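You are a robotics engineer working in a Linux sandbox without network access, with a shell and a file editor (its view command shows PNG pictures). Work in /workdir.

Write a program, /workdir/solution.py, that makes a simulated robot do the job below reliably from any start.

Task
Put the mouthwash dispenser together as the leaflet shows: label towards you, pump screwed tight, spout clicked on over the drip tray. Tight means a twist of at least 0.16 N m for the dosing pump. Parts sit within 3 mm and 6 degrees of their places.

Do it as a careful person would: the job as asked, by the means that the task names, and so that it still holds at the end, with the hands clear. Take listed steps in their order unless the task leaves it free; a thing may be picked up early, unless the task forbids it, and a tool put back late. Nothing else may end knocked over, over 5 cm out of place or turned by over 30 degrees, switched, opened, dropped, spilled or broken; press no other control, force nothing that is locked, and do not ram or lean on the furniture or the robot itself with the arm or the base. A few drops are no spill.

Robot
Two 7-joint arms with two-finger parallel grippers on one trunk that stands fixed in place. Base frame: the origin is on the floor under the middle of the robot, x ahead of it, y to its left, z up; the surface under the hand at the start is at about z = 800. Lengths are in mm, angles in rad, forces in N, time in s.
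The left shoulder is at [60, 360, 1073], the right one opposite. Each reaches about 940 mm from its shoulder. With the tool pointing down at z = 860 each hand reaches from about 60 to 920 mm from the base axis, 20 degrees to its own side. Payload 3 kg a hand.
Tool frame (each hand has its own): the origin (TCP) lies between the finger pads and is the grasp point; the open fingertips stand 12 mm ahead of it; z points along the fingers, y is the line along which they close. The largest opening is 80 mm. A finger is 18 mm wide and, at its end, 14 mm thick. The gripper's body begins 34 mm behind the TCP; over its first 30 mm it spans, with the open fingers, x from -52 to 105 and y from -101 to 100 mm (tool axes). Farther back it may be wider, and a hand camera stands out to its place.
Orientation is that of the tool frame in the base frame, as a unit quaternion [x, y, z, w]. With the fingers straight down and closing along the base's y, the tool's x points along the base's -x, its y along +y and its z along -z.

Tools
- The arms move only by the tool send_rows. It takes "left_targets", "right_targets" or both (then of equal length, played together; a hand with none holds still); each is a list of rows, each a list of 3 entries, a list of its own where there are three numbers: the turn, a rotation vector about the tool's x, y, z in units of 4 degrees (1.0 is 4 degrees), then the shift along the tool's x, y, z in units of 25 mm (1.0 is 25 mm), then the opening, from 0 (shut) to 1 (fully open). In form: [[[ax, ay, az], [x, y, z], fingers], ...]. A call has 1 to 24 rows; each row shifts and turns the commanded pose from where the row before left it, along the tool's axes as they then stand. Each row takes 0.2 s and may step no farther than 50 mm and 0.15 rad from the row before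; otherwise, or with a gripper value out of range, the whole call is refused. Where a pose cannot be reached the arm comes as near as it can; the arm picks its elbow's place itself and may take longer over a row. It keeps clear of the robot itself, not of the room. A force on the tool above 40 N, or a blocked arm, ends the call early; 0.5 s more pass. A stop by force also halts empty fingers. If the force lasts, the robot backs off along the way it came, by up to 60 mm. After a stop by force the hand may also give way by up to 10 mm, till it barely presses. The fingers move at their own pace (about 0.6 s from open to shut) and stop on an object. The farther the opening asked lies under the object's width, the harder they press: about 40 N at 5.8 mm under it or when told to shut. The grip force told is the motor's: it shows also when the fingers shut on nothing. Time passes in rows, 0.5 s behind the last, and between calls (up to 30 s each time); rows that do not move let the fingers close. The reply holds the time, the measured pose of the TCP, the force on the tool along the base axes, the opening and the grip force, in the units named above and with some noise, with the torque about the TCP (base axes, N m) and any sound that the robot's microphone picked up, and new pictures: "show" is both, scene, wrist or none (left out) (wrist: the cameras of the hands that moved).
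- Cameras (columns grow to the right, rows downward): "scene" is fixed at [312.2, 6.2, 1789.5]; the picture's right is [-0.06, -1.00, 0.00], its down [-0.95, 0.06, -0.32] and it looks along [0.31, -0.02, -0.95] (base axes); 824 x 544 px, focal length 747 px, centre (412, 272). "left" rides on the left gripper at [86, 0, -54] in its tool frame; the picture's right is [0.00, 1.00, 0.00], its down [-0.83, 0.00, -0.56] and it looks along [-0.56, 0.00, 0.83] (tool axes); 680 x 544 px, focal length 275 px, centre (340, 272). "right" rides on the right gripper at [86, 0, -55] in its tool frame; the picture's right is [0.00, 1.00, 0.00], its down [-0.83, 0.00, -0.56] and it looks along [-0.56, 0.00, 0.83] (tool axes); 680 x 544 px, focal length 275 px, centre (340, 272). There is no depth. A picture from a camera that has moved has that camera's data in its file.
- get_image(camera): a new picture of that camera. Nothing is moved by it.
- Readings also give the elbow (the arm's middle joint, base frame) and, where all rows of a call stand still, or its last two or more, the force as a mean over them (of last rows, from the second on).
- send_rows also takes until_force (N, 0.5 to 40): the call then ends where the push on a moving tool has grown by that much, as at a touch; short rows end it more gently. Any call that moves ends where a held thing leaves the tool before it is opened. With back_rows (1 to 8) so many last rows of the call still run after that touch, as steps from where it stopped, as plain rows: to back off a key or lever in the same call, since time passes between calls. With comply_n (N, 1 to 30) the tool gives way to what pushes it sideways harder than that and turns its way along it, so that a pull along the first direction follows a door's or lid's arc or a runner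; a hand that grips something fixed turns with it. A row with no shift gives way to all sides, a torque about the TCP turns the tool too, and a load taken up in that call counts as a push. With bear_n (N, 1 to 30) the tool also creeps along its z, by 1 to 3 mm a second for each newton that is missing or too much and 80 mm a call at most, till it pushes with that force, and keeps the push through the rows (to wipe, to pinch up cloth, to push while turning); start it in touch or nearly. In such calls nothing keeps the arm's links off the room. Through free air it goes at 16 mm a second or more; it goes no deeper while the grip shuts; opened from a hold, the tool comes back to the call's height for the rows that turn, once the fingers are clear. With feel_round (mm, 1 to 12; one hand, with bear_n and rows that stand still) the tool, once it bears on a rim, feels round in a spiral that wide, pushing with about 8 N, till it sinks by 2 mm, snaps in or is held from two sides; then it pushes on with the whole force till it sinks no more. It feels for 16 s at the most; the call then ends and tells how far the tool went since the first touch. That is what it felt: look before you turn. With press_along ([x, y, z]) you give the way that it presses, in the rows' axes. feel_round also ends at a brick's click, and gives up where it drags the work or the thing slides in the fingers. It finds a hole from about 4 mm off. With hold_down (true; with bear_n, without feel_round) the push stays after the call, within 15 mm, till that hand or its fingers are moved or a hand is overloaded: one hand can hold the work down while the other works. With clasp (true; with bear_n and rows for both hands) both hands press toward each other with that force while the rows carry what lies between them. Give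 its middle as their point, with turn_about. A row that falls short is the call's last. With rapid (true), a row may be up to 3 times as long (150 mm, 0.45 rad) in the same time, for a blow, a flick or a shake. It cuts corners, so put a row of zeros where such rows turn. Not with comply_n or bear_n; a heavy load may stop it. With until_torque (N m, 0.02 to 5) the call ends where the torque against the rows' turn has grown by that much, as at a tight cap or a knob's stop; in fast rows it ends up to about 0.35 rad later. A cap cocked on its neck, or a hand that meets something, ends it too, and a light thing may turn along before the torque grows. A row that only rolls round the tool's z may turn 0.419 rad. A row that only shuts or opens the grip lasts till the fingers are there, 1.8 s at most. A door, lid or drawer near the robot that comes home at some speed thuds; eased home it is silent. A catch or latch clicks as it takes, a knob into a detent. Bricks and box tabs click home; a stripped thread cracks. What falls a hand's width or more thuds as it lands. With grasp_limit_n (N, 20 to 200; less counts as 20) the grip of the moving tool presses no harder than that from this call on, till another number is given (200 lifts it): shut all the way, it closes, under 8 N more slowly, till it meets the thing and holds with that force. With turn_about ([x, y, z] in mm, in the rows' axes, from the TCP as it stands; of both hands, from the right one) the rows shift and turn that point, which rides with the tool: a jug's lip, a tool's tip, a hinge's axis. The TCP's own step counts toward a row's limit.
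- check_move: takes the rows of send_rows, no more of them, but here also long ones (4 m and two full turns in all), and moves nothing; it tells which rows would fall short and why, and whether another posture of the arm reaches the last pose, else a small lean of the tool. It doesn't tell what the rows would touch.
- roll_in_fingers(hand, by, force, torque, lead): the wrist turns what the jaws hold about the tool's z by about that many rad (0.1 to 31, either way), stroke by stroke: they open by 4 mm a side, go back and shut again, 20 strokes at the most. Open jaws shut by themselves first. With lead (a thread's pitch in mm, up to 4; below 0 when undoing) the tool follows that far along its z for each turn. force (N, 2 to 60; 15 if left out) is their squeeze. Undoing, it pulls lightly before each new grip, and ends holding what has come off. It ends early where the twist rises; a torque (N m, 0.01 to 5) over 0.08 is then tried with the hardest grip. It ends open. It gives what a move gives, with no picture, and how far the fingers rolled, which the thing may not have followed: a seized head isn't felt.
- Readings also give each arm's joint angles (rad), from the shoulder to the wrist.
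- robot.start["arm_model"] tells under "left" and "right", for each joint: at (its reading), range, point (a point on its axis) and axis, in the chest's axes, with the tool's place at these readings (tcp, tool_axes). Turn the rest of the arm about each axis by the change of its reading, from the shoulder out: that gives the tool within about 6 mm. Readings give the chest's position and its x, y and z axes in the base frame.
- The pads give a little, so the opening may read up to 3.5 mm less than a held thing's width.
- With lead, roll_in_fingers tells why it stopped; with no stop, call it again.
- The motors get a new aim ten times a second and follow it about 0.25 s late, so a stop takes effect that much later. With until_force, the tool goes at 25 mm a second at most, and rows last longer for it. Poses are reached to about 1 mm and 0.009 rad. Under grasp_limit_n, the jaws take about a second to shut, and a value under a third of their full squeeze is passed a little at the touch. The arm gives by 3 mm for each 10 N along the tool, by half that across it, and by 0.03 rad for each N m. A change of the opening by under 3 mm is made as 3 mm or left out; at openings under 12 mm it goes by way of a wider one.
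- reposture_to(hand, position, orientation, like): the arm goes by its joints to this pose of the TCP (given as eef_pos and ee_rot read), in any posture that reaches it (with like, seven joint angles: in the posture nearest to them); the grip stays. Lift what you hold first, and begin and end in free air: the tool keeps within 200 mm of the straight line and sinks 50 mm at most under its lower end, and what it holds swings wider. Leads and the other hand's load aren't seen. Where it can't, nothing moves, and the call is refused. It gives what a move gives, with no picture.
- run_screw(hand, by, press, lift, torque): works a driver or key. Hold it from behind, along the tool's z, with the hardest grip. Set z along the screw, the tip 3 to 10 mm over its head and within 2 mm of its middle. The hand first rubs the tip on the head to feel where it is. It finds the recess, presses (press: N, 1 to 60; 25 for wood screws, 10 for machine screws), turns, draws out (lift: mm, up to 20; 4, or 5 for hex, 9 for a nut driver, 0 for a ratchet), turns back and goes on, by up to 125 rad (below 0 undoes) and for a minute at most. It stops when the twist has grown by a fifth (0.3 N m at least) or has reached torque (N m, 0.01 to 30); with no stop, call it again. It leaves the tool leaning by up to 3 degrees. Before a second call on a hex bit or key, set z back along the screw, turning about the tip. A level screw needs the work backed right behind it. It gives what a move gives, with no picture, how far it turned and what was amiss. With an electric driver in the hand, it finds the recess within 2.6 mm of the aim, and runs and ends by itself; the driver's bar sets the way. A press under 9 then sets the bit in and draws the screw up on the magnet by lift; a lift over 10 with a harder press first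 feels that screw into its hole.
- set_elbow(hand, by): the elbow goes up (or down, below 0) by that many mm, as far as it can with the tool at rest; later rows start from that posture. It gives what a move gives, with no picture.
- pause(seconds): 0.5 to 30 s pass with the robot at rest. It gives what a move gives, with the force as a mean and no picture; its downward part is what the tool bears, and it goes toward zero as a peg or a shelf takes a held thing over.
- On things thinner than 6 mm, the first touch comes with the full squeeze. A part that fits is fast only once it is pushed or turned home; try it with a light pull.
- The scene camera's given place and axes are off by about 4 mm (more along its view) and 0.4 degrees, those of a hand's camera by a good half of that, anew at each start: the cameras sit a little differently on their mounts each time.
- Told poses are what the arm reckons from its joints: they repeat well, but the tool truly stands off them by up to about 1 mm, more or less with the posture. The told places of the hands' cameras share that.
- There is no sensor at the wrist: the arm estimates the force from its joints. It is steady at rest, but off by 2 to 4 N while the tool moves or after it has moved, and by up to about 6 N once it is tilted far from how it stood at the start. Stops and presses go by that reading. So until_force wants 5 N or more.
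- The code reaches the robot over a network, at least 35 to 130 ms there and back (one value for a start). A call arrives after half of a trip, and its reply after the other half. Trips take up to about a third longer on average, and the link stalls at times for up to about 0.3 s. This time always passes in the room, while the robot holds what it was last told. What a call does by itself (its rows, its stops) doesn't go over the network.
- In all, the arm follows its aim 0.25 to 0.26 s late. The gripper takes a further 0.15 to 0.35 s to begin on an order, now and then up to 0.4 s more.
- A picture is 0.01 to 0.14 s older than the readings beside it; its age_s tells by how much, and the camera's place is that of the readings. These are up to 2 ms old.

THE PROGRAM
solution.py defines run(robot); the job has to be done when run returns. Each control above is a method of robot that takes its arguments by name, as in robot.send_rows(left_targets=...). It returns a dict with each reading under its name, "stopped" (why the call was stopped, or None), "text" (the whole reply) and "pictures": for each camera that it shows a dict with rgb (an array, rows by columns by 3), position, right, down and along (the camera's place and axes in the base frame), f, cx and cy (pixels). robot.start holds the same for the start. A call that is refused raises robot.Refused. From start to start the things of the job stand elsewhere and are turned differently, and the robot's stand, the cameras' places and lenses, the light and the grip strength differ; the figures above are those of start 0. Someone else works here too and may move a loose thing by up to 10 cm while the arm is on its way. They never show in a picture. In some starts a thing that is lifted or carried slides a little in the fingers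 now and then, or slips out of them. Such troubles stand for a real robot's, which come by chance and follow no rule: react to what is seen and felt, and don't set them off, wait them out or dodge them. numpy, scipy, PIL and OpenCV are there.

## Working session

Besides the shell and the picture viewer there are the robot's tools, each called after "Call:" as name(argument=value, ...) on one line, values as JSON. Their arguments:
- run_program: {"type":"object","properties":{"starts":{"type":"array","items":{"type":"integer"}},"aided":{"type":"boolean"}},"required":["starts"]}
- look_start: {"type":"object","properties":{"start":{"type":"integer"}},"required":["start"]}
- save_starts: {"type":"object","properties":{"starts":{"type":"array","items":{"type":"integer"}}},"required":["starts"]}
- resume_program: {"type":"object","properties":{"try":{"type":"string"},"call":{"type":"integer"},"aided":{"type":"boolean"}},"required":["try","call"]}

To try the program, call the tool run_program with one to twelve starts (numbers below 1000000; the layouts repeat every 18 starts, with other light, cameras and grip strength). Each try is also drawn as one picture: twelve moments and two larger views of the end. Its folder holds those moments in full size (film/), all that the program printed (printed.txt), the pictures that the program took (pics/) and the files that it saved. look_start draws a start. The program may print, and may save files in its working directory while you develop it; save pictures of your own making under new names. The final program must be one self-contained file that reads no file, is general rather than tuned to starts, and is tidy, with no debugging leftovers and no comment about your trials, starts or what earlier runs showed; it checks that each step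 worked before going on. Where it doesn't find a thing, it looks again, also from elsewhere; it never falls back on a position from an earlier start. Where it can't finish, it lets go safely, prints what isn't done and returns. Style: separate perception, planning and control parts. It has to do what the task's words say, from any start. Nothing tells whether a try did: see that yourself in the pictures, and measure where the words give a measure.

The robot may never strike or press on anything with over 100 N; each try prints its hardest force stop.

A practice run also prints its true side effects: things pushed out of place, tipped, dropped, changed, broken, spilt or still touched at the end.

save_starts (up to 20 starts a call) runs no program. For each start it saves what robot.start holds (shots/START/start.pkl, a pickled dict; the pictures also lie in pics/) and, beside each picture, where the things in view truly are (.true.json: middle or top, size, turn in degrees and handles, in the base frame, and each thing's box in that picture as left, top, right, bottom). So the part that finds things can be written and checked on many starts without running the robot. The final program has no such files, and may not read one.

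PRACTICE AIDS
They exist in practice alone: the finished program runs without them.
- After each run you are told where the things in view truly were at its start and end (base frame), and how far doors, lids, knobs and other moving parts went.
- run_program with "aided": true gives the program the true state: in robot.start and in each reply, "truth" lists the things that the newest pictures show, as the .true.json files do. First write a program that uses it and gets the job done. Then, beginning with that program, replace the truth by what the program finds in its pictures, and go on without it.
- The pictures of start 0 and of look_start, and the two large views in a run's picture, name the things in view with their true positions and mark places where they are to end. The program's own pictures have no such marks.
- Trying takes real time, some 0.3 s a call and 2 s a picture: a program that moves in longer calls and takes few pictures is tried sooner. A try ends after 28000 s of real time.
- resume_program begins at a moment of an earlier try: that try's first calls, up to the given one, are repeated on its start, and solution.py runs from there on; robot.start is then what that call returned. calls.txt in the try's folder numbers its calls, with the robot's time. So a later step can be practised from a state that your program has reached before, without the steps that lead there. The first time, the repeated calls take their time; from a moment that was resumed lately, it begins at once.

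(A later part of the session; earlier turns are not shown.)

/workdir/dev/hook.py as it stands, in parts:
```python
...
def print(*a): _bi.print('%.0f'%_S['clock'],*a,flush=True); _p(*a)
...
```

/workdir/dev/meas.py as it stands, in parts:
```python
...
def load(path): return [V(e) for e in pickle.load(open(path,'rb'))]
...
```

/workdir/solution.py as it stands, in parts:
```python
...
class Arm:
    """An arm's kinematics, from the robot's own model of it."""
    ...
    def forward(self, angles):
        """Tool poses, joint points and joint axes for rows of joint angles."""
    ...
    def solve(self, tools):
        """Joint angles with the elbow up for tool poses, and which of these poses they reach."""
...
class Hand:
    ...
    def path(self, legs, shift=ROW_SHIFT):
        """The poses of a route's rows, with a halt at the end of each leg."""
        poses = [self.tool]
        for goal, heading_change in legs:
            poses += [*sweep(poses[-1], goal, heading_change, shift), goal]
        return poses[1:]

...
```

```bash
cd /workdir && cat src/g_task.py | head -420
```

```text
# ======================================================================================
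# The job
# ======================================================================================

SCREW_TORQUE = 0.3        # N m; well over what counts as tight, and well under what turns the stand
CLICK_FORCE = 34.0        # N at the most
EMPTY = 0.8               # mm; jaws that read less hold nothing
CLICK_LEAN = 17 * DEG     # a hand that leans more can't see where the spout points, and takes it anew to click it on
SPOUT_WITHIN = 6 * DEG
TWISTED = 0.6             # rad; an arm twisted this much is put right at its home
MOST_STEPS, MOST_SECONDS, MOST_REPEATS = 200, 4500, 5

# Heights over its seat at which a part halts to be lined up; the first is clear of the seat's rim.
HALTS = {TRAY: (17,), GRATE: (16,), BOTTLE: (39,), PUMP: (110, 46), SPOUT: (20,)}

# Spots at which the spout is tried: mm along the camera's line of sight, where a look judges worst, and across it.
PROBES = [(2.3, 0), (-2.3, 0), (4.6, 0), (-4.6, 0), (1.2, 2), (-1.2, -2), (1.2, -2), (-1.2, 2)]

# Looks at the work area by the left hand, mirrored for the right: target on the board, distance, yaw, lean.
SURVEY = [((0, 170), 270, 0, 10), ((0, 110), 270, 80, 20), ((-40, 20), 230, -20, -25), ((0, 150), 260, -85, 0)]


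@dataclass
class Load:
    kind: Kind
    hand: Hand
    in_jaws: np.ndarray   # the thing's pose in the tool frame

    @property
    def pose(self):
        return self.hand.tool @ self.in_jaws

    @property
    def hold(self):
        grip = Grip(inverse(self.in_jaws), self.hand.width)
        return Hold(self.hand.arm, grip, grip.tool, grip.opening, 0)

    def tool_for(self, T):
        return T @ inverse(self.in_jaws)


class Job:
    def __init__(self, robot):
        self.hands = [Hand(robot, name) for name in ("left", "right")]
        self.arms = [hand.arm for hand in self.hands]
        self.scene = Scene()
        self.load = None
        self.surveyed = self.tight = self.clicked = self.inspected = False
        self.askew = 0.0      # of the spout, as the inspection finds it
        self.failed = []      # tool poses that didn't work out
        self.unfound = set()  # things that were searched for in vain

    @property
    def clock(self):
        return max(hand.reply["clock"] for hand in self.hands)

    def hand_of(self, arm):
        return self.hands[self.arms.index(arm)]

    def holds_load(self, hand):
        return self.load is not None and self.load.hand is hand

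    # ---- moving and looking ----

    def obstacles(self):
        """The known things, and while the tall bottle is missing, all the room where it may stand."""
        obstacles = self.scene.obstacles()
        if BOTTLE in self.scene.missing:
            obstacles += Boxes.spanning(((*-WORK_AREA, 0), (*WORK_AREA, 125))).at(self.scene.board)
        return obstacles

    def boxes(self, hand):
        return hand.boxes + self.load.kind.boxes.at(self.load.in_jaws) if self.holds_load(hand) else hand.boxes

    def travel(self, hand, goal, onward=()):
        """Takes a hand to a pose on a clear way, if it can get there and on to the further poses."""
        other = self.hands[hand is self.hands[0]]
        if goal is not hand.arm.home:
            if not self.holds_load(other):
                self.park(other)
            if not self.holds_load(hand) and hand.twist > 2 * TWISTED:
                self.park(hand)
        obstacles = self.obstacles() + self.boxes(other).at(other.tool)
        self.failed.append([*onward, goal][0])
        for legs in routes(hand.arm, hand.tool, hand.reading("joint angles")[6], goal, self.boxes(hand), obstacles)[:3]:
            path = hand.path(legs) or [goal]
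            if hand.reaches([*path, *onward]):
                hand.follow(path)
                self.failed.pop()
                return True
        return False

    def park(self, hand):
        if apart(hand.tool, hand.arm.home)[0] > 20 and not self.travel(hand, hand.arm.home):
            self.withdraw(hand)
        elif hand.twist > TWISTED:
            hand.untwist()

    def withdraw(self, hand):
        """Frees an arm that can't turn its hand back: takes the hand up and home as it is, and untwists it there."""
        start, home = hand.tool, hand.arm.home
        over = shifted(start, Z * max(home[2, 3] - start[2, 3], 0))
        legs = [(over, None), (pose(home[:3, 3], start[:3, :3]), None)]
        gaps = self.boxes(hand).at(np.array([start, *hand.path(legs, 8.0)])).gap(self.obstacles())
        if gaps.min() > min(gaps[0] - 1.5, 4):
            hand.send(hand.path(legs, 16.0))
        if apart(hand.tool, home)[0] < 100:
            hand.untwist()
        if apart(hand.tool, home)[0] > 20:
            raise Setback(f"the {hand.name} hand has no clear way back")

    def look(self, hand):
        view, load = hand.look(), self.load
        if load:
            self.check_grip()
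            in_jaws = self.scene.in_jaws(load.kind, load.in_jaws, view)
            if in_jaws is None:
                self.put_aside()
                raise Setback(f"the {load.kind.name} couldn't be made out in the jaws")
            load.in_jaws = in_jaws
            view.covers.append((load.kind.shape, view.tool @ in_jaws))
        self.scene.observe(view)
        return view

    def look_at(self, hands, target, distance, yaw, lean):
        """A view of the target from about this side, or None if no hand can get there."""
        for away in (distance, distance + 50):
            options = [(cost + apart(hand.tool, T)[0] / 200, hand, T) for hand in hands for cost, T in
                       vantages(hand.arm, hand.lens.mount[:3, 3], target, away, yaw, lean, self.obstacles())]
            for _, hand, T in sorted(options, key=lambda option: option[0]):
                hand.jaws(FULL_OPENING)
                if self.travel(hand, T):
                    return self.look(hand)
        return None

    def look_round(self):
        views = []
        for hand in sorted(self.hands, key=lambda hand: -apart(hand.tool, hand.arm.home)[0]):
            for (x, y), distance, yaw, lean in SURVEY:
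                target = carry(self.scene.board, (x, hand.arm.side * y, 20))
                views.append(self.look_at([hand], target, distance, hand.arm.side * yaw * DEG, lean * DEG))
        return [view for view in views if view]

    def look_closely(self, target):
        """Views of a spot from three sides."""
        views = [self.look_at(self.hands, target, 200, yaw * DEG, lean * DEG)
                 for yaw, lean in ((80, 5), (0, -15), (-80, 5))]
        return [view for view in views if view]

    def survey(self):
        """Finds the board and the stand, and calibrates the cameras on them."""
        scene = self.scene
        if BOARD not in scene.poses and not scene.find_board([hand.view() for hand in self.hands]):
            for hand in self.hands:
                hand.move(shifted(hand.arm.home, (120, -hand.arm.side * 150, 60)), ROW_SHIFT)
            if not scene.find_board([hand.look() for hand in self.hands]):
                raise Setback("the work board is not in sight")
        views = self.look_round()
        self.locate(STAND)
        scene.calibrate(views)
        self.surveyed = True

    def locate(self, kind):
        """Makes sure that a thing's pose is known, looking again from other sides as need be."""
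        scene, looked_at = self.scene, []
        for _ in range(4):
            if kind not in scene.missing or len(scene.missing[kind]) > 2 and scene.find(kind):
                return
            place = carry(scene.poses[kind], kind.shape.middle) if kind in scene.poses else None
            if place is None or any(np.linalg.norm(place - other) < 40 for other in looked_at):
                self.look_round()
            else:
                self.look_closely(place)
                looked_at.append(place)
        if not scene.find(kind):
            self.unfound.add(kind)
            raise Setback(f"the {kind.name} is not in sight")

    def find_label(self):
        """Looks at the bottle's sides, the least seen first, till it is clear where the label is."""
        scene, start = self.scene, self.scene.poses[BOTTLE]
        for k in np.argsort(scene.faces[:, 1]):
            T = start @ upright((0, 0, 0), k * np.pi / 2)
            if scene.knows(BOTTLE) and not scene.knows_label() and T[2, 0] < 0.6:
                self.look_at(self.hands, carry(T, LABEL.mean(0)), 200, np.arctan2(T[1, 0], T[0, 0]), -25 * DEG)

    # ---- taking and carrying ----

    def misgiving(self, tool):
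        """An extra cost for tool poses like those that didn't work out."""
        return sum(6 for other in self.failed if apart(tool, other)[0] < 12 and apart(tool, other)[1] < 9 * DEG)

    def plan(self, kind, holds):
        scene = self.scene
        options = transfers(kind, holds, scene.seats(kind), lambda rests: scene.spare_places(kind, rests),
                            self.arms, scene.obstacles(kind))
        return sorted(options, key=lambda option: option.cost + self.misgiving(
            option.taker.tool if option.taker else option.goal @ option.hold.grip.tool))

    def holds_on(self, kind):
        T = self.scene.poses[kind]
        holds = holds_on(kind, T, self.arms, self.scene.obstacles(kind))
        for hold in holds:
            hold.cost += self.misgiving(T @ hold.tool)
        return sorted(holds, key=lambda hold: hold.cost)

    def take(self, kind):
        self.grasp(kind, list(dict.fromkeys(option.hold for option in self.plan(kind, self.holds_on(kind)))))
        self.lift()

    def grasp(self, kind, holds):
        """Shuts the jaws on a thing with the first of these holds that a hand can get to."""
        scene, planned_for = self.scene, self.scene.poses[kind]
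        for hold in holds[:6]:
            hand, tool = self.hand_of(hold.arm), planned_for @ hold.tool
            hand.opening = hold.opening
            if self.travel(hand, drawn_back(tool, 70), [tool]):
                break
        else:
            scene.lose(kind)
            raise Setback(f"no hand can get at the {kind.name}")
        for back in (30, 0):
            self.look(hand)
            distance, angle = apart(scene.poses[kind] @ hold.tool, tool)
            if kind in scene.missing or distance > 8 or angle > 12 * DEG:
                raise Setback(f"the {kind.name} is not where it was")
            if back:
                hand.move(drawn_back(scene.poses[kind] @ hold.tool, back))
        if not self.close_on(hand, scene.poses[kind] @ hold.tool, hold):
            self.failed.append(tool)
            scene.lose(kind)
            raise Setback(f"the jaws missed the {kind.name}")
        self.load = Load(kind, hand, inverse(hold.grip.tool))
        del scene.poses[kind]

    def close_on(self, hand, tool, hold):
        """Brings the open jaws to a pose and shuts them; if that fails, backs off again. Tells whether they hold."""
        hand.settle(drawn_back(tool, 30))
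        hand.snapped = False
        if not hand.feel(tool, 5.0, TOUCH + 2) or apart(hand.tool, tool)[0] < 3:
            hand.jaws(0)
            if max(hold.grip.width - 4, EMPTY) < hand.width < hold.grip.width + 3:
                return True
        self.let_go(hand, hold.opening)
        return False

    def rise(self, least):
        """How far the load has to go up: this much, or more if it is in its seat."""
        sideways, upwards, _ = self.scene.off_seat(self.load.kind, self.load.pose)
        return max(least, HALTS[self.load.kind][0] - upwards if sideways < 8 else 0)

    def lift(self):
        """Raises the load clear of where it lay, straight up or back along the fingers, whichever has more room."""
        load, start = self.load, self.load.hand.tool
        boxes, obstacles, height = self.boxes(load.hand), self.obstacles(), self.rise(18)
        ends = [shifted(start, Z * height), drawn_back(start, height / max(-start[2, 2], 0.5))]
        load.hand.move(max(ends, key=lambda end: boxes.at(sweep(start, end, shift=3)).gap(obstacles).sum()), 8.0)

    def check_grip(self):
        """Notices if the load has slipped, and whether the jaws have caught it again."""
        load, hand = self.load, self.load.hand
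        if not hand.emptied and hand.width >= EMPTY:
            return
        hand.jaws(0)
        hand.send([hand.tool] * 3)
        if hand.width >= EMPTY:
            raise Setback(f"the {load.kind.name} slid in the jaws")
        self.give_up_load()
        hand.move(drawn_back(hand.tool, 40))
        raise Setback(f"the {load.kind.name} slipped out of the jaws")

    def is_caught(self):
        """Whether the load has met the thread or clicked on, so that lifting it would lift the bottle."""
        load = self.load
        return load.kind is PUMP and self.scene.sits(PUMP, load.pose) or load.kind is SPOUT and load.hand.snapped

    def give_up_load(self):
        """Counts the load as missing, somewhere under where it was held."""
        load, self.load = self.load, None
        self.scene.put(load.kind, self.scene.dropped(load.kind, load.pose))
        self.scene.lose(load.kind)

    def let_go(self, hand, opening):
        hand.jaws(opening)
        hand.move(drawn_back(hand.tool, 60))

    def put_aside(self):
        """Lays the load down, on a free spot if there is a way to one, and lets go of it."""
        load, hand, scene = self.load, self.load.hand, self.scene
        if self.is_caught():
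            self.release()
            return
        self.check_grip()
        hand.send(hand.path([(shifted(hand.tool, Z * self.rise(40)), None)], 10.0))
        rots = [load.pose[:3, :3], turn_between(hand.tool[:3, 2], -Z) @ load.pose[:3, :3]]
        places = [T for rot in rots for T in scene.spare_places(load.kind, [rot], [0])]
        for T, cost in zip(places, cost_table(hand.arm, places, [load.hold.grip], scene.obstacles())[:, 0]):
            if np.isfinite(cost) and self.travel(hand, shifted(load.tool_for(T), Z * 80)):
                break
        hand.feel(shifted(hand.tool, Z * (scene.floor(hand.tool[:3, 3]) + 10 - hand.tool[2, 3])), 5.0)
        self.give_up_load()
        self.let_go(hand, hand.width + JAW_ROOM)

    def deliver(self):
        """Takes the load to its seat, or first to a spare place or the other hand if it needs another grip."""
        load, hand = self.load, self.load.hand
        self.check_grip()
        self.look(hand)
        options = self.plan(load.kind, [load.hold])
        for option in options[:6]:
            if option.taker:
                if self.present(option.taker):
                    return self.hand_over(option.taker)
                continue
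            tool = load.tool_for(option.goal)
            height = HALTS[load.kind][0] if option.seating else 14
            if self.travel(hand, shifted(tool, Z * height), [tool, drawn_back(tool, 60)]):
                return (self.seat if option.seating else self.set_down)(option.goal)
        if options and hand.twist > TWISTED:
            self.park(hand)
        else:
            self.put_aside()
        raise Setback(f"the {load.kind.name} couldn't be brought to its seat with that grip")

    def present(self, taker):
        """Holds the load out where the other hand can take it; tells whether there was a way."""
        load = self.load
        poses = meetings(load.hold, taker, carry(self.scene.board, MEETING_SPOTS), self.obstacles())
        return any(self.travel(load.hand, load.tool_for(T), [drawn_back(load.tool_for(T), 60)]) for T in poses[:4])

    def hand_over(self, taker):
        load, hand = self.load, self.hand_of(taker.arm)
        self.look(load.hand)
        tool, hand.opening = load.pose @ taker.tool, taker.opening
        if not (self.travel(hand, drawn_back(tool, 70), [tool]) and self.close_on(hand, tool, taker)):
            self.failed.append(taker.tool)
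            raise Setback(f"the {hand.name} hand couldn't take the {load.kind.name} over")
        self.load = Load(load.kind, hand, inverse(taker.tool))
        self.let_go(load.hand, load.hand.width + JAW_ROOM)

    def release(self):
        """Opens the jaws, backs off, and looks how the thing lies."""
        load, scene = self.load, self.scene
        self.check_grip()
        scene.put(load.kind, load.pose)
        self.clicked |= load.kind is SPOUT and load.hand.snapped
        self.load = None
        self.let_go(load.hand, load.hand.width + JAW_ROOM)
        self.look(load.hand)

    def set_down(self, goal):
        """Lowers the load till it touches. So near the table, only a small slide in the jaws is made up for."""
        load, hand, tool = self.load, self.load.hand, self.load.tool_for(goal)
        self.look(hand)
        distance, angle = apart(load.tool_for(goal), tool)
        if distance < 10 and angle < 10 * DEG:
            tool = load.tool_for(goal)
        hand.move(shifted(tool, Z * 12))
        hand.feel(shifted(tool, -Z * 3))
        self.failed.append(tool)
        self.release()

    # ---- putting together ----

    def line_up(self, goal, height):
        """Holds the load this high over where `goal()` says, looking till it is there."""
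        hand = self.load.hand
        for _ in range(4):
            self.look(hand)
            tool = shifted(self.load.tool_for(goal()), Z * height)
            distance, angle = apart(hand.tool, tool)
            if distance > 25 or angle > 20 * DEG:
                raise Setback(f"the {self.load.kind.name} is no longer lined up")
            hand.settle(tool)
            if distance < 1.2 and angle < 1.5 * DEG:
                break

    def height_left(self):
        return self.scene.off_seat(self.load.kind, self.load.pose)[1]

    def probe(self):
        """If the spout stands on the stem, tries it at spots round there; a spiral would drag the bottle along."""
        hand, clear = self.load.hand, max(self.height_left(), STEM_HEIGHT) + 3
        seated = shifted(hand.tool, -Z * self.height_left())
        for spot in PROBES:
            if self.height_left() < SEATED_WITHIN[SPOUT][1] or self.is_caught():
                return
            tool = shifted(seated, turn(Z * heading(seated)) @ (*spot, 0))
            hand.move(shifted(hand.tool, Z * (clear - self.height_left())))
            hand.settle(shifted(tool, Z * clear))
            hand.feel(shifted(tool, -Z * 2.5), 3.0)
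            self.check_grip()

    def seat(self, planned):
        load, hand, scene, kind = self.load, self.load.hand, self.scene, self.load.kind

        def goal():
            if not scene.can_seat(kind):
                self.put_aside()
                raise Setback("the dispenser is not where it was")
            seat = min(scene.seats(kind), key=lambda seat: apart(seat, planned)[1])
            return seat if kind.symmetry else pose(seat[:3, 3], turn_between(load.pose[:3, 2], Z) @ load.pose[:3, :3])

        for height in HALTS[kind]:
            if height < HALTS[kind][0] and hand.feel(shifted(load.tool_for(goal()), Z * height), 5.0):
                break
            self.line_up(goal, height)
        else:
            hand.feel(shifted(load.tool_for(goal()), -Z * 2.5), 3.0)
        self.check_grip()
        if kind is SPOUT:
            self.probe()
        elif self.height_left() > min(SEATED_WITHIN[kind][1], 4):
            hand.feel_round(2 if kind is PUMP else 4)
            hand.feel(shifted(hand.tool, -Z * (self.height_left() + 2.5)), 3.0)
            self.check_grip()
        if self.height_left() > SEATED_WITHIN[kind][1] and not self.is_caught():
            hand.move(shifted(hand.tool, Z * (HALTS[kind][0] - self.height_left())), 8.0)
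```

```bash
cd /workdir && cat src/g_task.py | sed -n 420,600p
```

```text
            hand.move(shifted(hand.tool, Z * (HALTS[kind][0] - self.height_left())), 8.0)
            raise Setback(f"the {kind.name} didn't go in")
        if kind is SPOUT and angle_between(hand.tool[:3, 2], -Z) > CLICK_LEAN:
            self.release()
        else:
            self.leave_seated()

    def leave_seated(self):
        """Lets go of the load in its seat. The spout is first turned true and clicked on; it can't be turned after."""
        load, hand = self.load, self.load.hand
        if load.kind is SPOUT and not hand.snapped:
            self.look(hand)
            hand.move(load.tool_for(nudged(load.pose, (0, 0, 0, 0, 0, -self.scene.spout_askew(load.pose)))))
            hand.press(CLICK_FORCE)
        self.release()
        if not self.review(load.kind):
            raise Setback(f"the {load.kind.name} doesn't sit right")

    def review(self, kind):
        """Counts a part as seated if it is seen to be and needs nothing more; tells whether it is."""
        scene = self.scene
        if kind is PUMP and self.tight and kind in scene.missing and scene.can_seat(kind):
            scene.put(kind, shifted(scene.seats(kind)[0], -Z * THREAD_LENGTH))  # it goes with the bottle
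        if kind not in (*scene.seated, *scene.missing) and scene.can_seat(kind):
            sits, upwards = scene.sits(kind, scene.poses[kind]), scene.off_seat(kind, scene.poses[kind])[1]
            if kind is PUMP and (sits or self.tight):
                scene.accept(PUMP, THREAD_LENGTH if self.tight else -upwards)
            elif {BOTTLE: sits and scene.knows_label(), SPOUT: self.clicked}.get(kind, sits):
                scene.accept(kind)
        return kind in scene.seated

    def tighten(self):
        """Screws the pump down from above till the twist has risen, and checks that it has sunk."""
        scene = self.scene
        grips = [Grip(pointing_down((0, 0, 99), a * DEG), 37.5) for a in range(0, 360, 15)]
        planned_for = upright(scene.poses[PUMP][:3, 3])
        options = [(cost + abs(arm.solve((planned_for @ grip.tool)[None])[0][0, 6] - arm.limits[6].mean())
                    + self.misgiving(planned_for @ grip.tool), arm, grip) for arm in self.arms
                   for grip, cost in zip(grips, cost_table(arm, [planned_for], grips, scene.obstacles(PUMP))[0])
                   if np.isfinite(cost)]
        for _, arm, grip in sorted(options, key=lambda option: option[0])[:6]:
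            hand, tool = self.hand_of(arm), planned_for @ grip.tool
            hand.opening = grip.opening
            if self.travel(hand, drawn_back(tool, 50), [tool]):
                break
        else:
            raise Setback("no hand can get at the pump's collar")
        self.look(hand)
        tool = upright(carry(scene.poses[PUMP], (0, 0, 96.5)) - Z * 96.5) @ grip.tool
        if PUMP in scene.missing or apart(tool, hand.tool)[0] > 58:
            raise Setback("the dispenser is not where it was")
        hand.settle(drawn_back(tool, 32))
        if hand.feel(tool, 5.0, TOUCH + 2):
            hand.move(drawn_back(tool, 50))
            scene.lose(PUMP)
            raise Setback("the fingers touched the pump on their way to its collar")
        risen = hand.screw(2.6, SCREW_TORQUE) or hand.screw(1, SCREW_TORQUE)
        scene.put(PUMP, shifted(scene.poses[PUMP], Z * (hand.tool[2, 3] - tool[2, 3])))
        del scene.seated[PUMP]
        self.let_go(hand, grip.opening)
        self.look(hand)
        self.locate(PUMP)
        self.tight = risen and scene.off_seat(PUMP, scene.poses[PUMP])[1] < -0.55 * THREAD_LENGTH
        if not self.tight:
            raise Setback("the pump is not screwed down yet")

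    def click(self):
        """Takes the spout where it sits loose on the pump, and clicks it on."""
        self.grasp(SPOUT, [hold for hold in self.holds_on(SPOUT) if hold.grip.seats(SPOUT)])
        self.leave_seated()

    def inspect(self):
        """Looks at the dispenser from three sides; a part that isn't seen in its seat no longer counts as seated."""
        scene = self.scene
        views = self.look_closely(carry(scene.poses[STAND], (0, 0, 80)))
        scene.confirm(views)
        self.inspected = len(scene.seated) == len(PARTS)
        if self.inspected and views:
            self.askew = scene.spout_askew(scene.swivelled(SPOUT, views))

    # ---- the whole ----

    def step(self):
        scene = self.scene
        if self.load:
            return self.leave_seated() if self.is_caught() else self.deliver()
        if not self.surveyed:
            return self.survey()
        kind = next((kind for kind in PARTS if not self.review(kind)), None)
        for thing in (STAND, BOTTLE, TRAY, GRATE, PUMP, SPOUT):
            if thing in scene.missing and (thing in (STAND, BOTTLE, kind) or thing not in self.unfound):
                return self.locate(thing)
        if kind in (SPOUT, None) and not self.tight:
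            return self.tighten()
        if kind is None:
            return self.inspect()
        if kind is BOTTLE and not scene.knows_label():
            self.find_label()
            if BOTTLE in scene.missing or self.review(BOTTLE):
                return None
        if kind is SPOUT and scene.sits(SPOUT, scene.poses[SPOUT]):
            return self.click()
        return self.take(kind)

    def start_afresh(self):
        """For a setback that keeps coming: lays the load down and checks what has been put together."""
        if self.load:
            self.put_aside()
        if self.scene.seated and self.scene.knows(STAND):
            self.inspect()

    def attempt(self, action, *arguments):
        """Does something; tells the setback that it met, or None."""
        try:
            action(*arguments)
        except Setback as setback:
            print(f"Setback: {setback}.")
            return str(setback)
        return None

    def work(self):
        """Goes on till the job is done or seems hopeless."""
        setbacks, start = collections.Counter(), self.clock
        for _ in range(MOST_STEPS):
            setback = self.attempt(self.step)
            repeats = 0
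            if setback:
                setbacks[setback, len(self.scene.seated)] += 1
                repeats = setbacks[setback, len(self.scene.seated)]
            if self.inspected or repeats >= MOST_REPEATS or self.clock - start > MOST_SECONDS:
                break
            if repeats in (2, 4):
                self.attempt(self.start_afresh)
        for _ in range(3):
            if self.load:
                self.attempt(self.put_aside)
        if BOARD in self.scene.poses:
            for hand in sorted(self.hands, key=lambda hand: -hand.tool[2, 3]):
                self.attempt(self.park, hand)

    def undone(self):
        checks = {f"the {kind.name} is not in its place": kind in self.scene.seated for kind in PARTS}
        checks["the pump is not tight"] = self.tight
        checks["the spout is not clicked on"] = self.clicked
        checks[f"the spout points {abs(self.askew) / DEG:.0f} degrees off"] = abs(self.askew) < SPOUT_WITHIN
        return [fault for fault, passed in checks.items() if not passed]


def run(robot):
    job = Job(robot)
    job.work()
    undone = job.undone()
    print("Not done: " + "; ".join(undone) + "." if undone else "The dispenser is put together.")
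```

```bash
cd /workdir && cat src/e_planning.py
```

```text
# ======================================================================================
# Planning: reach, grips, destinations and routes
# ======================================================================================

DOWN = np.diag([-1.0, 1.0, -1.0])
ROW_SHIFT, ROW_TURN = 32.0, 0.14
JAW_ROOM = 10.0           # how much wider than a thing the jaws stand on their way to it
MOST_LEAN = 66 * DEG      # at the table; in free air a hand may lie level
REGRIP_COST = 9.0


def pointing_down(position, yaw=0.0, lean=0.0):
    """A tool pose; a positive lean turns the fingers towards the camera's side."""
    return pose(position, turn(Z * yaw) @ turn(Y * lean) @ DOWN)


def drawn_back(T, distance):
    return T @ pose((0, 0, -distance))


def heading(T):
    """The turn of a tool about the vertical, whatever its lean."""
    return np.arctan2(-T[..., 1, 0] - T[..., 0, 1], T[..., 1, 1] - T[..., 0, 0])


class Arm:
    """An arm's kinematics, from the robot's own model of it."""

    def __init__(self, hand, start):
        model = start["arm_model"][hand]
        chest = pose(start["chest position"], np.array(start["chest axes"], float).T)
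        self.hand, self.side = hand, 1 if hand == "left" else -1
        self.at, self.limits = np.array(model["at"], float), np.array(model["range"], float)
        self.limits[3, 0] = 0.65  # an elbow straighter than this is at full stretch
        self.points, self.axes = carry(chest, model["point"]), unit(model["axis"]) @ chest[:3, :3].T
        self.tool = chest @ pose(model["tcp"], Rotation.from_matrix(np.array(model["tool_axes"]).T).as_matrix())
        self.home = pointing_down((self.points[0, 0] + 330, self.points[0, 1] * 1.1, 1100), -self.side * 30 * DEG)

    def forward(self, angles):
        """Tool poses, joint points and joint axes for rows of joint angles."""
        T, points, axes = np.tile(np.eye(4), (len(angles), 1, 1)), [], []
        for point, axis, change in zip(self.points, self.axes, (angles - self.at).T):
            points.append(T[:, :3, :3] @ point + T[:, :3, 3])
            axes.append(T[:, :3, :3] @ axis)
            joint = np.tile(np.eye(4), (len(angles), 1, 1))
            joint[:, :3, :3] = Rotation.from_rotvec(change[:, None] * axis).as_matrix()
            joint[:, :3, 3] = point - joint[:, :3, :3] @ point
            T = T @ joint
        return T @ self.tool, np.stack(points, 1), np.stack(axes, 1)

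    def bearing(self, T):
        offset = T[..., :2, 3] - self.points[0, :2]
        return np.arctan2(offset[..., 1], offset[..., 0])

    def plain_heading(self, T, last_joint):
        """The heading, in whole turns, that a tool pointing straight down at this place would have."""
        return (heading(self.tool) + self.bearing(T) - self.bearing(self.tool)
                + np.sign(self.axes[6, 2]) * (last_joint - self.at[6]))

    def winding(self, T, last_joint):
        """The tool's heading counted in whole turns, as the last joint makes it."""
        plain = self.plain_heading(T, last_joint)
        return plain + wrap(heading(T) - plain)

    def solve(self, tools):
        """Joint angles with the elbow up for tool poses, and which of these poses they reach."""
        angles = np.tile([0, 0.3, 0, 1.8, 0, 1.0, self.limits[6].mean()], (len(tools), 1))
        angles[:, 0] = np.sign(self.axes[0, 2]) * self.bearing(tools)
        angles[:, 6] += np.sign(self.axes[6, 2]) * wrap(heading(tools) - self.plain_heading(tools, angles[:, 6]))
        for _ in range(22):
            reached, points, axes = self.forward(angles)
            miss = np.c_[(tools[:, :3, 3] - reached[:, :3, 3]) / 400,
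                         turn_vector(tools[:, :3, :3] @ reached[:, :3, :3].transpose(0, 2, 1))]
            rates = np.concatenate([np.cross(axes, reached[:, None, :3, 3] - points) / 400, axes], 2)
            drift = np.zeros_like(angles)
            drift[:, 2] = -0.5 * angles[:, 2]
            spread = rates.transpose(0, 2, 1)
            step = drift + (rates @ np.linalg.solve(spread @ rates + 1e-3 * np.eye(6),
                                                    miss[..., None] - spread @ drift[..., None]))[..., 0]
            step *= np.minimum(1, 0.4 / (np.abs(step).max(1, keepdims=True) + 1e-9))
            angles = np.clip(angles + step, *self.limits.T)
        return angles, np.abs(miss).max(1) < 0.005

    def strain(self, tools, obstacles, least_room=0.1):
        """The cost of holding the tool at these poses; endless where the arm can't or would touch something."""
        if not len(tools):
            return np.zeros(0)
        angles, reached = self.solve(tools)
        room = np.minimum(angles - self.limits[:, 0], self.limits[:, 1] - angles)
        _, points, axes = self.forward(angles)
        wrist, forearm, across = points[:, 5], points[:, 3] - points[:, 5], axes[:, 5]
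        centres = np.stack([wrist + share * forearm + side * across
                            for share, side in ((0, 0), (0, 75), (0, -75), (0.3, 55), (0.3, -55), (0.6, 0))], 1)
        links = Boxes(centres, np.tile(np.eye(3), (*centres.shape[:2], 1, 1)), np.full((6, 3), 52.0))
        from_other = np.linalg.norm(wrist[:, :2] - self.home[:2, 3] * (1, -1), axis=1)
        fine = reached & (room.min(1) >= least_room) & (links.gap(obstacles) > 8) & (from_other > 200)
        return np.where(fine, np.sum((np.maximum(0.4 - room, 0) / 0.2) ** 2, 1), np.inf)


@dataclass(eq=False)
class Grip:
    tool: np.ndarray      # the tool's pose in the thing's frame
    width: float
    cost: float = 0.0

    @property
    def opening(self):
        return min(self.width + JAW_ROOM, FULL_OPENING)

    def seats(self, kind):
        """Whether it is firm enough to seat the thing with."""
        return self.width > 20 or kind not in (PUMP, SPOUT)

    def boxes(self, back=0):
        """The open hand, this far before the grip."""
        return (HAND_BOXES + finger_boxes(self.opening)).at(drawn_back(self.tool, back))


def pinches(spots, yaws, leans, width, cost=0.0, frame=np.eye(4)):
    """Grips from above whose fingertips reach down to the given spots, at each yaw and lean (degrees)."""
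    grips = []
    for spot, yaw, lean in itertools.product(spots, np.array(yaws) * DEG, np.array(leans) * DEG):
        fingertip_depth = 12 * np.cos(lean) + 9 * abs(np.sin(lean))
        grips.append(Grip(frame @ pointing_down(spot + fingertip_depth * Z, yaw, lean), width, cost + abs(lean)))
    return grips


def usual_grips():
    square, both = (0, 90, 180, 270), (0, 180)
    slight, wide = (0, -12, 12, -24, 24), (0, -12, 12, -24, 24, -36, 36, -48, 48)

    tray = pinches([(0, 0, 10)], square, wide, 55.5)
    for yaw in square:
        tray += pinches([(0, 26.4, 8)], both, slight, 3, 4, upright((0, 0, 0), yaw * DEG))

    grate = pinches([(20.9, 0, 8.8)], (90, 270), wide, 2.6) + pinches([(20.9, 0, 8.8)], both, wide, 24, 4)

    bottle = [Grip(pointing_down((0, 0, 84 - 24 * (lean / 90) ** 2), yaw * DEG, lean * DEG), 51.5)
              for yaw in square for lean in range(-90, 91, 15)]
    bottle += pinches([(0, 0, 98)], range(0, 360, 30), (0, -20, 20), 26.5, 2)

    pump = [Grip(drawn_back(pointing_down((0, 0, 96.5), (half_turn + roll) * DEG, sign * slant * DEG), back), 35.4,
                 abs(roll) / 10 + (sign > 0) * 0.5 + (back - 2) / 4)
            for half_turn, sign in ((0, -1), (180, 1)) for slant in range(30, 121, 10)
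            for roll, back in ((0, 2), (0, 7), (12, 7), (-12, 7))]
    for roll in (0, -15, 15):
        lying = pose(rot=tipped(Z, roll) @ tipped(Y, -90))
        for half_turn, sign in ((0, 1), (180, -1)):
            pump += pinches([(72, 0, -7)], [half_turn], sign * np.array([20, 5, -10, -25, -40]), 16.2, 5, lying)
        pump += pinches([(40, 0, -5), (22, 0, -4)], both, wide, 5.2, 8, lying)

    fan = [half_turn + yaw for half_turn in both for yaw in (0, -19, 19, -38, 38)]
    spout = pinches([(0, 0, 5)], fan, slight, 29.5) + pinches([(0, 0, 10)], fan, wide, 29.5, 1)
    for grip in spout:
        grip.cost += 2 * abs(grip.tool[0, 1])
    spout += pinches([(32, 0, 9), (45, 0, 10), (58, 0, 10.5)], both, wide, 10.2, 6)
    return {TRAY: tray, GRATE: grate, BOTTLE: bottle, PUMP: pump, SPOUT: spout}


def all_round(kind, spots, lines, width, backs=(0, 5, 9)):
    """Grips that close along one of these lines through one of these spots, from every side that has room."""
    grips = []
    for spot, line, sign, angle, back in itertools.product(spots, lines, (1, -1), range(0, 360, 15), backs):
        grips.append(Grip(drawn_back(pose(spot, turn_between(Y, sign * line) @ tipped(Y, angle)), back), width,
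                          3 + back / 5))
    room = (HAND_BOXES + finger_boxes(grips[0].opening)).at(np.array([grip.tool for grip in grips])).gap(kind.boxes)
    return [grip for grip, gap in zip(grips, room) if gap > 0.5]


def odd_grips():
    """Grips for things that have fallen over."""
    fan = [tipped(Z, yaw) @ Y for yaw in (0, -35, 35)]
    return {
        TRAY: all_round(TRAY, [(0, 0, 11)], (X, Y), 55.5, (4, 10)),
        GRATE: (all_round(GRATE, [(-12, 0, 1.4), (0, 0, 1.4), (12, 0, 1.4)], [Y], 48.8, (2, 8))
                + all_round(GRATE, [(-16, 0, 1.4), (0, 16, 1.4), (0, -16, 1.4)], [Z], 2.8, [0])
                + all_round(GRATE, [(20.9, 0, 15)], [X], 2.6, (0, 5))),
        BOTTLE: all_round(BOTTLE, [(0, 0, 25), (0, 0, 45), (0, 0, 65)], (X, Y), 51.5, (3, 12)),
        PUMP: (all_round(PUMP, [(0, 0, 96.5)], [Y], 35.4, (2, 7)) + all_round(PUMP, [(0, 0, 76)], [Y], 16.2, (0, 6))
               + all_round(PUMP, [(0, 0, 15), (0, 0, 40)], [Y], 5.2, (0, 6))
               + all_round(PUMP, [(0, 0, 96.5)], [Z], 17, [21])),
        SPOUT: (all_round(SPOUT, [(0, 0, 15)], fan, 29.5) + all_round(SPOUT, [(0, 0, 11)], [Z], 22, (3, 8))
                + all_round(SPOUT, [(0, 0, 2)], [*fan, X], 16, (0, 5))
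                + all_round(SPOUT, [(32, 0, 17), (45, 0, 17), (58, 0, 17)], [Y], 10.2)
                + all_round(SPOUT, [(32, 0, 17), (50, 0, 17)], [tipped(X, 58) @ Y, tipped(X, -58) @ Y], 8.8, (0, 5))
                + all_round(SPOUT, [(32, 0, 17), (50, 0, 17)], [Z], 6, (0, 5)))}


GRIPS, ODD_GRIPS = usual_grips(), odd_grips()


def visit_cost(arm, tools, openings, obstacles, most_lean=MOST_LEAN):
    """The cost of bringing the open hand to each of these poses and away again; endless where it can't be."""
    lean = np.arccos(np.clip(-tools[:, 2, 2], -1, 1))
    cost = np.where(lean < most_lean, (lean / (32 * DEG)) ** 2, np.inf)
    for back in (0, 12, 25, 45, 70):
        for opening in np.unique(openings):
            k = np.flatnonzero(np.isfinite(cost) & (openings == opening))
            there = drawn_back(tools[k], back)
            body = HAND_BOXES.at(there).gap(obstacles)
            fingers = finger_boxes(opening).at(there).gap(obstacles)
            crowding = (np.maximum(14 - body, 0) / 6) ** 2 + (np.maximum(4 - fingers, 0) / 2.5) ** 2
            cost[k] += np.where((body > 3.5) & (fingers > 0.9), crowding / (1 + back / 10), np.inf)
    for back in (0, 70):
        k = np.flatnonzero(np.isfinite(cost))
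        cost[k] += arm.strain(drawn_back(tools[k], back), obstacles) / (1 + back / 70)
    return cost


def cost_table(arm, places, grips, obstacles):
    """The cost of each grip (columns) on a thing at each place (rows)."""
    if not len(places) or not grips:
        return np.full((len(places), len(grips)), np.inf)
    tools = np.array(places)[:, None] @ np.array([grip.tool for grip in grips])
    openings = np.tile([grip.opening for grip in grips], len(places))
    return visit_cost(arm, tools.reshape(-1, 4, 4), openings, obstacles).reshape(len(places), len(grips))


@dataclass(eq=False)
class Hold:
    arm: Arm
    grip: Grip
    tool: np.ndarray      # the tool's pose in the thing's frame before the jaws shut
    opening: float
    cost: float


# Tighter and skewed ways onto a grip, as (turn of the tool, jaw room); a light thing lines up as the jaws shut.
MAKESHIFTS = [(np.eye(4), 6.0)] + [
    (pose(rot=tipped(X, cant) @ tipped(Z, skew)), JAW_ROOM + 4)
    for cant, skew in ((0, 20), (0, -20), (14, 0), (-14, 0), (14, 14), (14, -14), (-14, 14), (-14, -14))]


def holds_on(kind, T, arms, obstacles):
    """The holds with which a thing can be taken where it lies, the cheapest first."""
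    plain, holds = [(np.eye(4), JAW_ROOM)], []
    for grips, ways, penalty in ((GRIPS, plain, 0), (ODD_GRIPS, plain, 0), (GRIPS, MAKESHIFTS, 6),
                                 (ODD_GRIPS, MAKESHIFTS, 6)):
        trials = [(grip, grip.tool @ skew, min(grip.width + room, FULL_OPENING))
                  for grip in grips[kind] for skew, room in ways]
        _, tools, openings = map(np.array, zip(*trials))
        holds += [Hold(arm, *trial, trial[0].cost + cost + penalty) for arm in arms
                  for trial, cost in zip(trials, visit_cost(arm, T @ tools, openings, obstacles)) if np.isfinite(cost)]
        if sum(hold.cost < REGRIP_COST for hold in holds) > 2 and (grips is ODD_GRIPS or lies_as_usual(kind, T)):
            break
    return sorted(holds, key=lambda hold: hold.cost)


def lies_as_usual(kind, T):
    return angle_between(T[2, :3], kind.rests[0][2]) < 25 * DEG


@dataclass
class Transfer:
    hold: Hold
    cost: float
    goal: np.ndarray = None   # where the thing is put down,
    seating: bool = False     # whether that is its seat,
    taker: Hold = None        # or else how the other hand takes it over


def transfers(kind, holds, seats, spare_places, arms, obstacles):
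    """Ways to get a thing onto its seat, the cheapest first; some set it down or hand it over for a new grip."""
    def onward(places, extra, seating):
        found = []
        for arm in arms:
            own = [hold for hold in holds if hold.arm is arm and (hold.grip.seats(kind) or not seating)][:150]
            table = cost_table(arm, places, [hold.grip for hold in own], obstacles) + np.reshape(extra, (-1, 1))
            found += [Transfer(hold, hold.cost + column[k], places[k], seating) for hold, column in zip(own, table.T)
                      for k in np.argsort(column)[:3] if np.isfinite(column[k])]
        return found

    def best(options):
        return min((option.cost for option in options), default=np.inf)

    options = onward(seats, np.zeros(len(seats)), True)
    if best(options) > REGRIP_COST:
        places, grips = spare_places(kind.rests[:1]), GRIPS[kind]
        own = np.array([grip.cost + 2 * REGRIP_COST * (not grip.seats(kind)) for grip in grips])
        to_seat = [np.minimum(cost_table(arm, seats, grips, obstacles).min(0), 2 * REGRIP_COST) + own for arm in arms]
        good = np.flatnonzero(own < 1.5)
        to_go = np.hstack([cost_table(arm, places, [grips[k] for k in good], obstacles) + costs[good]
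                           for arm, costs in zip(arms, to_seat)])
        options += onward(places, np.minimum(to_go.min(1), 2 * REGRIP_COST) + REGRIP_COST, False)
        if best(options) > 2 * REGRIP_COST:
            takers = [Hold(arm, grip, grip.tool, grip.opening, cost)
                      for arm, costs in zip(arms, to_seat) for grip, cost in zip(grips, costs)]
            options += [option for hold in holds[:80] for option in handovers(hold, takers)]
    if not options:
        options = onward(spare_places(kind.rests[1:]), 0, False)
    return sorted(options, key=lambda option: option.cost)


def handovers(hold, takers):
    """The best ways for the other hand to take a held thing over without the two hands touching."""
    takers = [taker for taker in takers if taker.arm is not hold.arm]
    giver = hold.grip.boxes(0) + hold.grip.boxes(20) + hold.grip.boxes(50)
    gaps = np.full(len(takers), np.inf)
    for opening, back in itertools.product({taker.opening for taker in takers}, (0, 20, 50)):
        k = [k for k, taker in enumerate(takers) if taker.opening == opening]
        tools = drawn_back(np.array([takers[j].tool for j in k]), back)
        gaps[k] = np.minimum(gaps[k], (HAND_BOXES + finger_boxes(opening)).at(tools).gap(giver))
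    options = [Transfer(hold, hold.cost + taker.cost + 2 * REGRIP_COST + (max(15 - gap, 0) / 4) ** 2, taker=taker)
               for taker, gap in zip(takers, gaps) if gap > 5]
    return sorted(options, key=lambda option: option.cost)[:4]


def meetings(giver, taker, places, obstacles):
    """Poses of a thing in free air at which one hold can pass it to the other, the best first."""
    rots = Rotation.random(3000, random_state=0).as_matrix()
    awkward = 0
    for hold in (giver, taker):
        along = rots @ hold.tool[:3, 2]
        awkward = awkward + np.sum((along - unit((0.3, -hold.arm.side, -0.6))) ** 2, 1)
    middle = (giver.tool[:3, 3] + taker.tool[:3, 3]) / 2
    poses = np.array([pose(place - rot @ middle, rot) for place in places for rot in rots[np.argsort(awkward)[:80]]])
    cost = poses[:, 2, 3] / 25
    for hold in (giver, taker):
        cost = cost + visit_cost(hold.arm, poses @ hold.tool, np.full(len(poses), hold.opening), obstacles, 110 * DEG)
    return [poses[k] for k in np.argsort(cost)[:8] if np.isfinite(cost[k])]


def vantages(arm, eye, target, distance, yaw, lean, obstacles):
    """Tool poses from which the camera has the target in clear view, the nearest to the yaw and lean first."""
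    sight = eye + distance * tipped(Y, -20) @ Z
    changes = np.array(list(itertools.product(range(-180, 180, 15), range(-30, 31, 10)))) * DEG - (0, lean)
    tools = np.array([pointing_down(target, yaw + a, lean + b) @ pose(-sight) for a, b in changes])
    cost = arm.strain(tools, obstacles) + np.sum((changes / (20 * DEG, 15 * DEG)) ** 2, 1)
    cost[(HAND_BOXES + finger_boxes(FULL_OPENING)).at(tools).gap(obstacles) < 20] = np.inf
    return [(cost[k], tools[k]) for k in np.argsort(cost)[:6] if np.isfinite(cost[k])]


def sweep(A, B, heading_change=None, shift=ROW_SHIFT):
    """Poses one row apart from A (left out) to B; the heading changes the short way unless told otherwise."""
    def lean_of(T):
        return turn_vector(turn_between(-Z, T[:3, 2]))

    if heading_change is None:
        heading_change = wrap(heading(B) - heading(A))
    lean, lean_change = lean_of(A), lean_of(B) - lean_of(A)
    angle = np.hypot(np.linalg.norm(lean_change), heading_change) * 1.2
    count = int(max(np.linalg.norm(B[:3, 3] - A[:3, 3]) / shift, angle / ROW_TURN)) + 1
    shares = np.arange(1, count + 1)[:, None] / count
    poses = np.tile(np.eye(4), (count, 1, 1))
    poses[:, :3, 3] = A[:3, 3] + shares * (B[:3, 3] - A[:3, 3])
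    poses[:, :3, :3] = (Rotation.from_rotvec(lean + shares * lean_change)
                        * Rotation.from_rotvec(Z * (heading(A) + shares * heading_change))).as_matrix() @ DOWN
    return poses


def routes(arm, start, last_joint, goal, boxes, obstacles):
    """Clear ways to a tool pose, the best first; each is a list of legs, (pose to go to, change of heading)."""
    change = arm.winding(goal, arm.solve(goal[None])[0][0, 6]) - arm.winding(start, last_joint)
    ways = []
    for leave, arrive in itertools.product((0, 70), repeat=2):
        a, b = drawn_back(start, leave), drawn_back(goal, arrive)
        ways.append([a, a, b, b, goal])
        for rise, near, far in itertools.product((0, 25, 50, 90, 140), (0, 90), (0, 90)):
            top = max(a[2, 3], b[2, 3]) + rise
            ways.append([a, shifted(a, (-near, 0, top - a[2, 3])), shifted(b, (-far, 0, top - b[2, 3])), b, goal])
    lengths = [sum(apart(a, b)[0] for a, b in zip([start, *way], way)) for way in ways]
    end_gaps = boxes.at(np.array([start, goal])).gap(obstacles)
    found = []
    for k in np.argsort(lengths):
        if len(found) >= 3 and lengths[k] > min(cost for cost, _ in found):
            break
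        steps = [(a, b, angle) for a, b, angle in zip([start, *ways[k]], ways[k], (0, 0, change, 0, 0))
                 if apart(a, b)[0] > 0.01 or angle]
        poses = np.concatenate([start[None], *(sweep(*step, shift=8) for step in steps)])
        gaps = boxes.at(poses).gap(obstacles)
        from_ends = np.linalg.norm(poses[:, None, :3, 3] - (start[:3, 3], goal[:3, 3]), axis=2)
        needed = np.minimum(4, (end_gaps - 1.5 + 0.04 * from_ends).min(1))
        wanted = np.minimum(20, (end_gaps + 0.5 * from_ends).min(1))
        if (gaps >= needed).all() and np.isfinite(arm.strain(poses[from_ends.min(1) > 20][::4], obstacles, 0)).all():
            shortfall = np.maximum(wanted - gaps, 0)
            found.append((lengths[k] + 20 * shortfall.max() + shortfall.sum(), [step[1:] for step in steps]))
    return [legs for _, legs in sorted(found, key=lambda item: item[0])]
```

```bash
cd /workdir && ls runs | tail -8; d=$(ls -d runs/* | tail -1); ls $d; cat $d/printed.txt; tail -12 $d/calls.txt | cut -c1-400
```

```text
036_start142
036_start143
037_start140
038_start140
039_start140
040_start140
042_start140
043_start140
calls.txt
film
film.png
printed.txt
solution.py
[-0.508  0.651  0.691  1.784 -2.525 -0.562  2.066]
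850 right [ 534.2 -236.6  968.9] [ 0.3 -0.2  0.4]  
Setback: the right hand has no clear way back.
the right hand has no clear way back
[ 534.2 -236.6  968.9] [-0.937  0.513  0.892  2.126 -2.423 -0.574  1.799] None
371 827.2 s send_rows
372 828.0 s send_rows
373 833.0 s send_rows
374 833.9 s send_rows
375 839.0 s check_move
376 844.5 s send_rows
377 846.2 s send_rows
378 846.4 s check_move
379 846.5 s check_move
380 846.6 s check_move
381 847.4 s send_rows
382 849.6 s send_rows
```

```bash
cd /workdir && export OMP_NUM_THREADS=1 && cat > /tmp/t_w.py <<'E'
import pickle, numpy as np, sys
sys.path.insert(0,'/workdir')
import solution as S
st=pickle.load(open('/workdir/shots/140/start.pkl','rb'))
arm=S.Arm('right',st)
print(arm.limits)
qh=arm.solve(arm.home[None])[0][0]; print(qh.round(2), arm.home[:3,3])
q=np.array([-0.508,0.651,0.691,1.784,-2.525,-0.562,2.066])
for tgt in (np.r_[qh[:4],q[4:]], qh):
    Q=np.linspace(q,tgt,10)
    T=arm.forward(Q)[0]
    for t in T: print(t[:3,3].round(0), t[:3,2].round(2))
    print()
E
python /tmp/t_w.py; grep -n "^_START\|^_MOUNT" solution.py | cut -c1-80
```

```text
[[-2.86234  2.86234]
 [-1.72788  1.72788]
 [-2.86234  2.86234]
 [ 0.65     3.03687]
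 [-2.86234  2.86234]
 [-0.57596  3.12414]
 [-3.64774  2.07694]]
[-0.11 -0.71  0.    2.65 -0.    1.21 -0.63] [ 390. -396. 1100.]
[ 608. -156.  961.] [ 0.28  0.65 -0.7 ]
[ 586. -171.  971.] [ 0.29  0.57 -0.77]
[ 564. -189.  986.] [ 0.32  0.49 -0.81]
[ 543. -209. 1005.] [ 0.36  0.41 -0.84]
[ 520. -228. 1027.] [ 0.4   0.34 -0.85]
[ 495. -245. 1051.] [ 0.46  0.29 -0.84]
[ 468. -261. 1073.] [ 0.51  0.25 -0.82]
[ 440. -273. 1093.] [ 0.57  0.23 -0.79]
[ 410. -282. 1109.] [ 0.62  0.22 -0.75]
[ 380. -287. 1121.] [ 0.67  0.24 -0.71]

[ 608. -156.  961.] [ 0.28  0.65 -0.7 ]
[ 645. -156.  992.] [ 0.5   0.53 -0.68]
[ 678. -180. 1026.] [ 0.68  0.34 -0.65]
[ 697. -227. 1062.] [ 0.78  0.09 -0.62]
[ 692. -288. 1097.] [ 0.77 -0.17 -0.61]
[ 661. -351. 1124.] [ 0.67 -0.38 -0.64]
[ 605. -403. 1137.] [ 0.49 -0.48 -0.72]
[ 534. -431. 1133.] [ 0.3  -0.46 -0.84]
[ 460. -429. 1117.] [ 0.13 -0.29 -0.95]
[ 390. -396. 1100.] [ 0.  0. -1.]

2279:_START={'stopped': None, 'clock': 0.0, 'left_eef_pos': [499.8, 205.6, 1073.
2280:_MOUNT=np.array([[0.0007174631179192156, -0.8267981728125391, -0.5624982370
```

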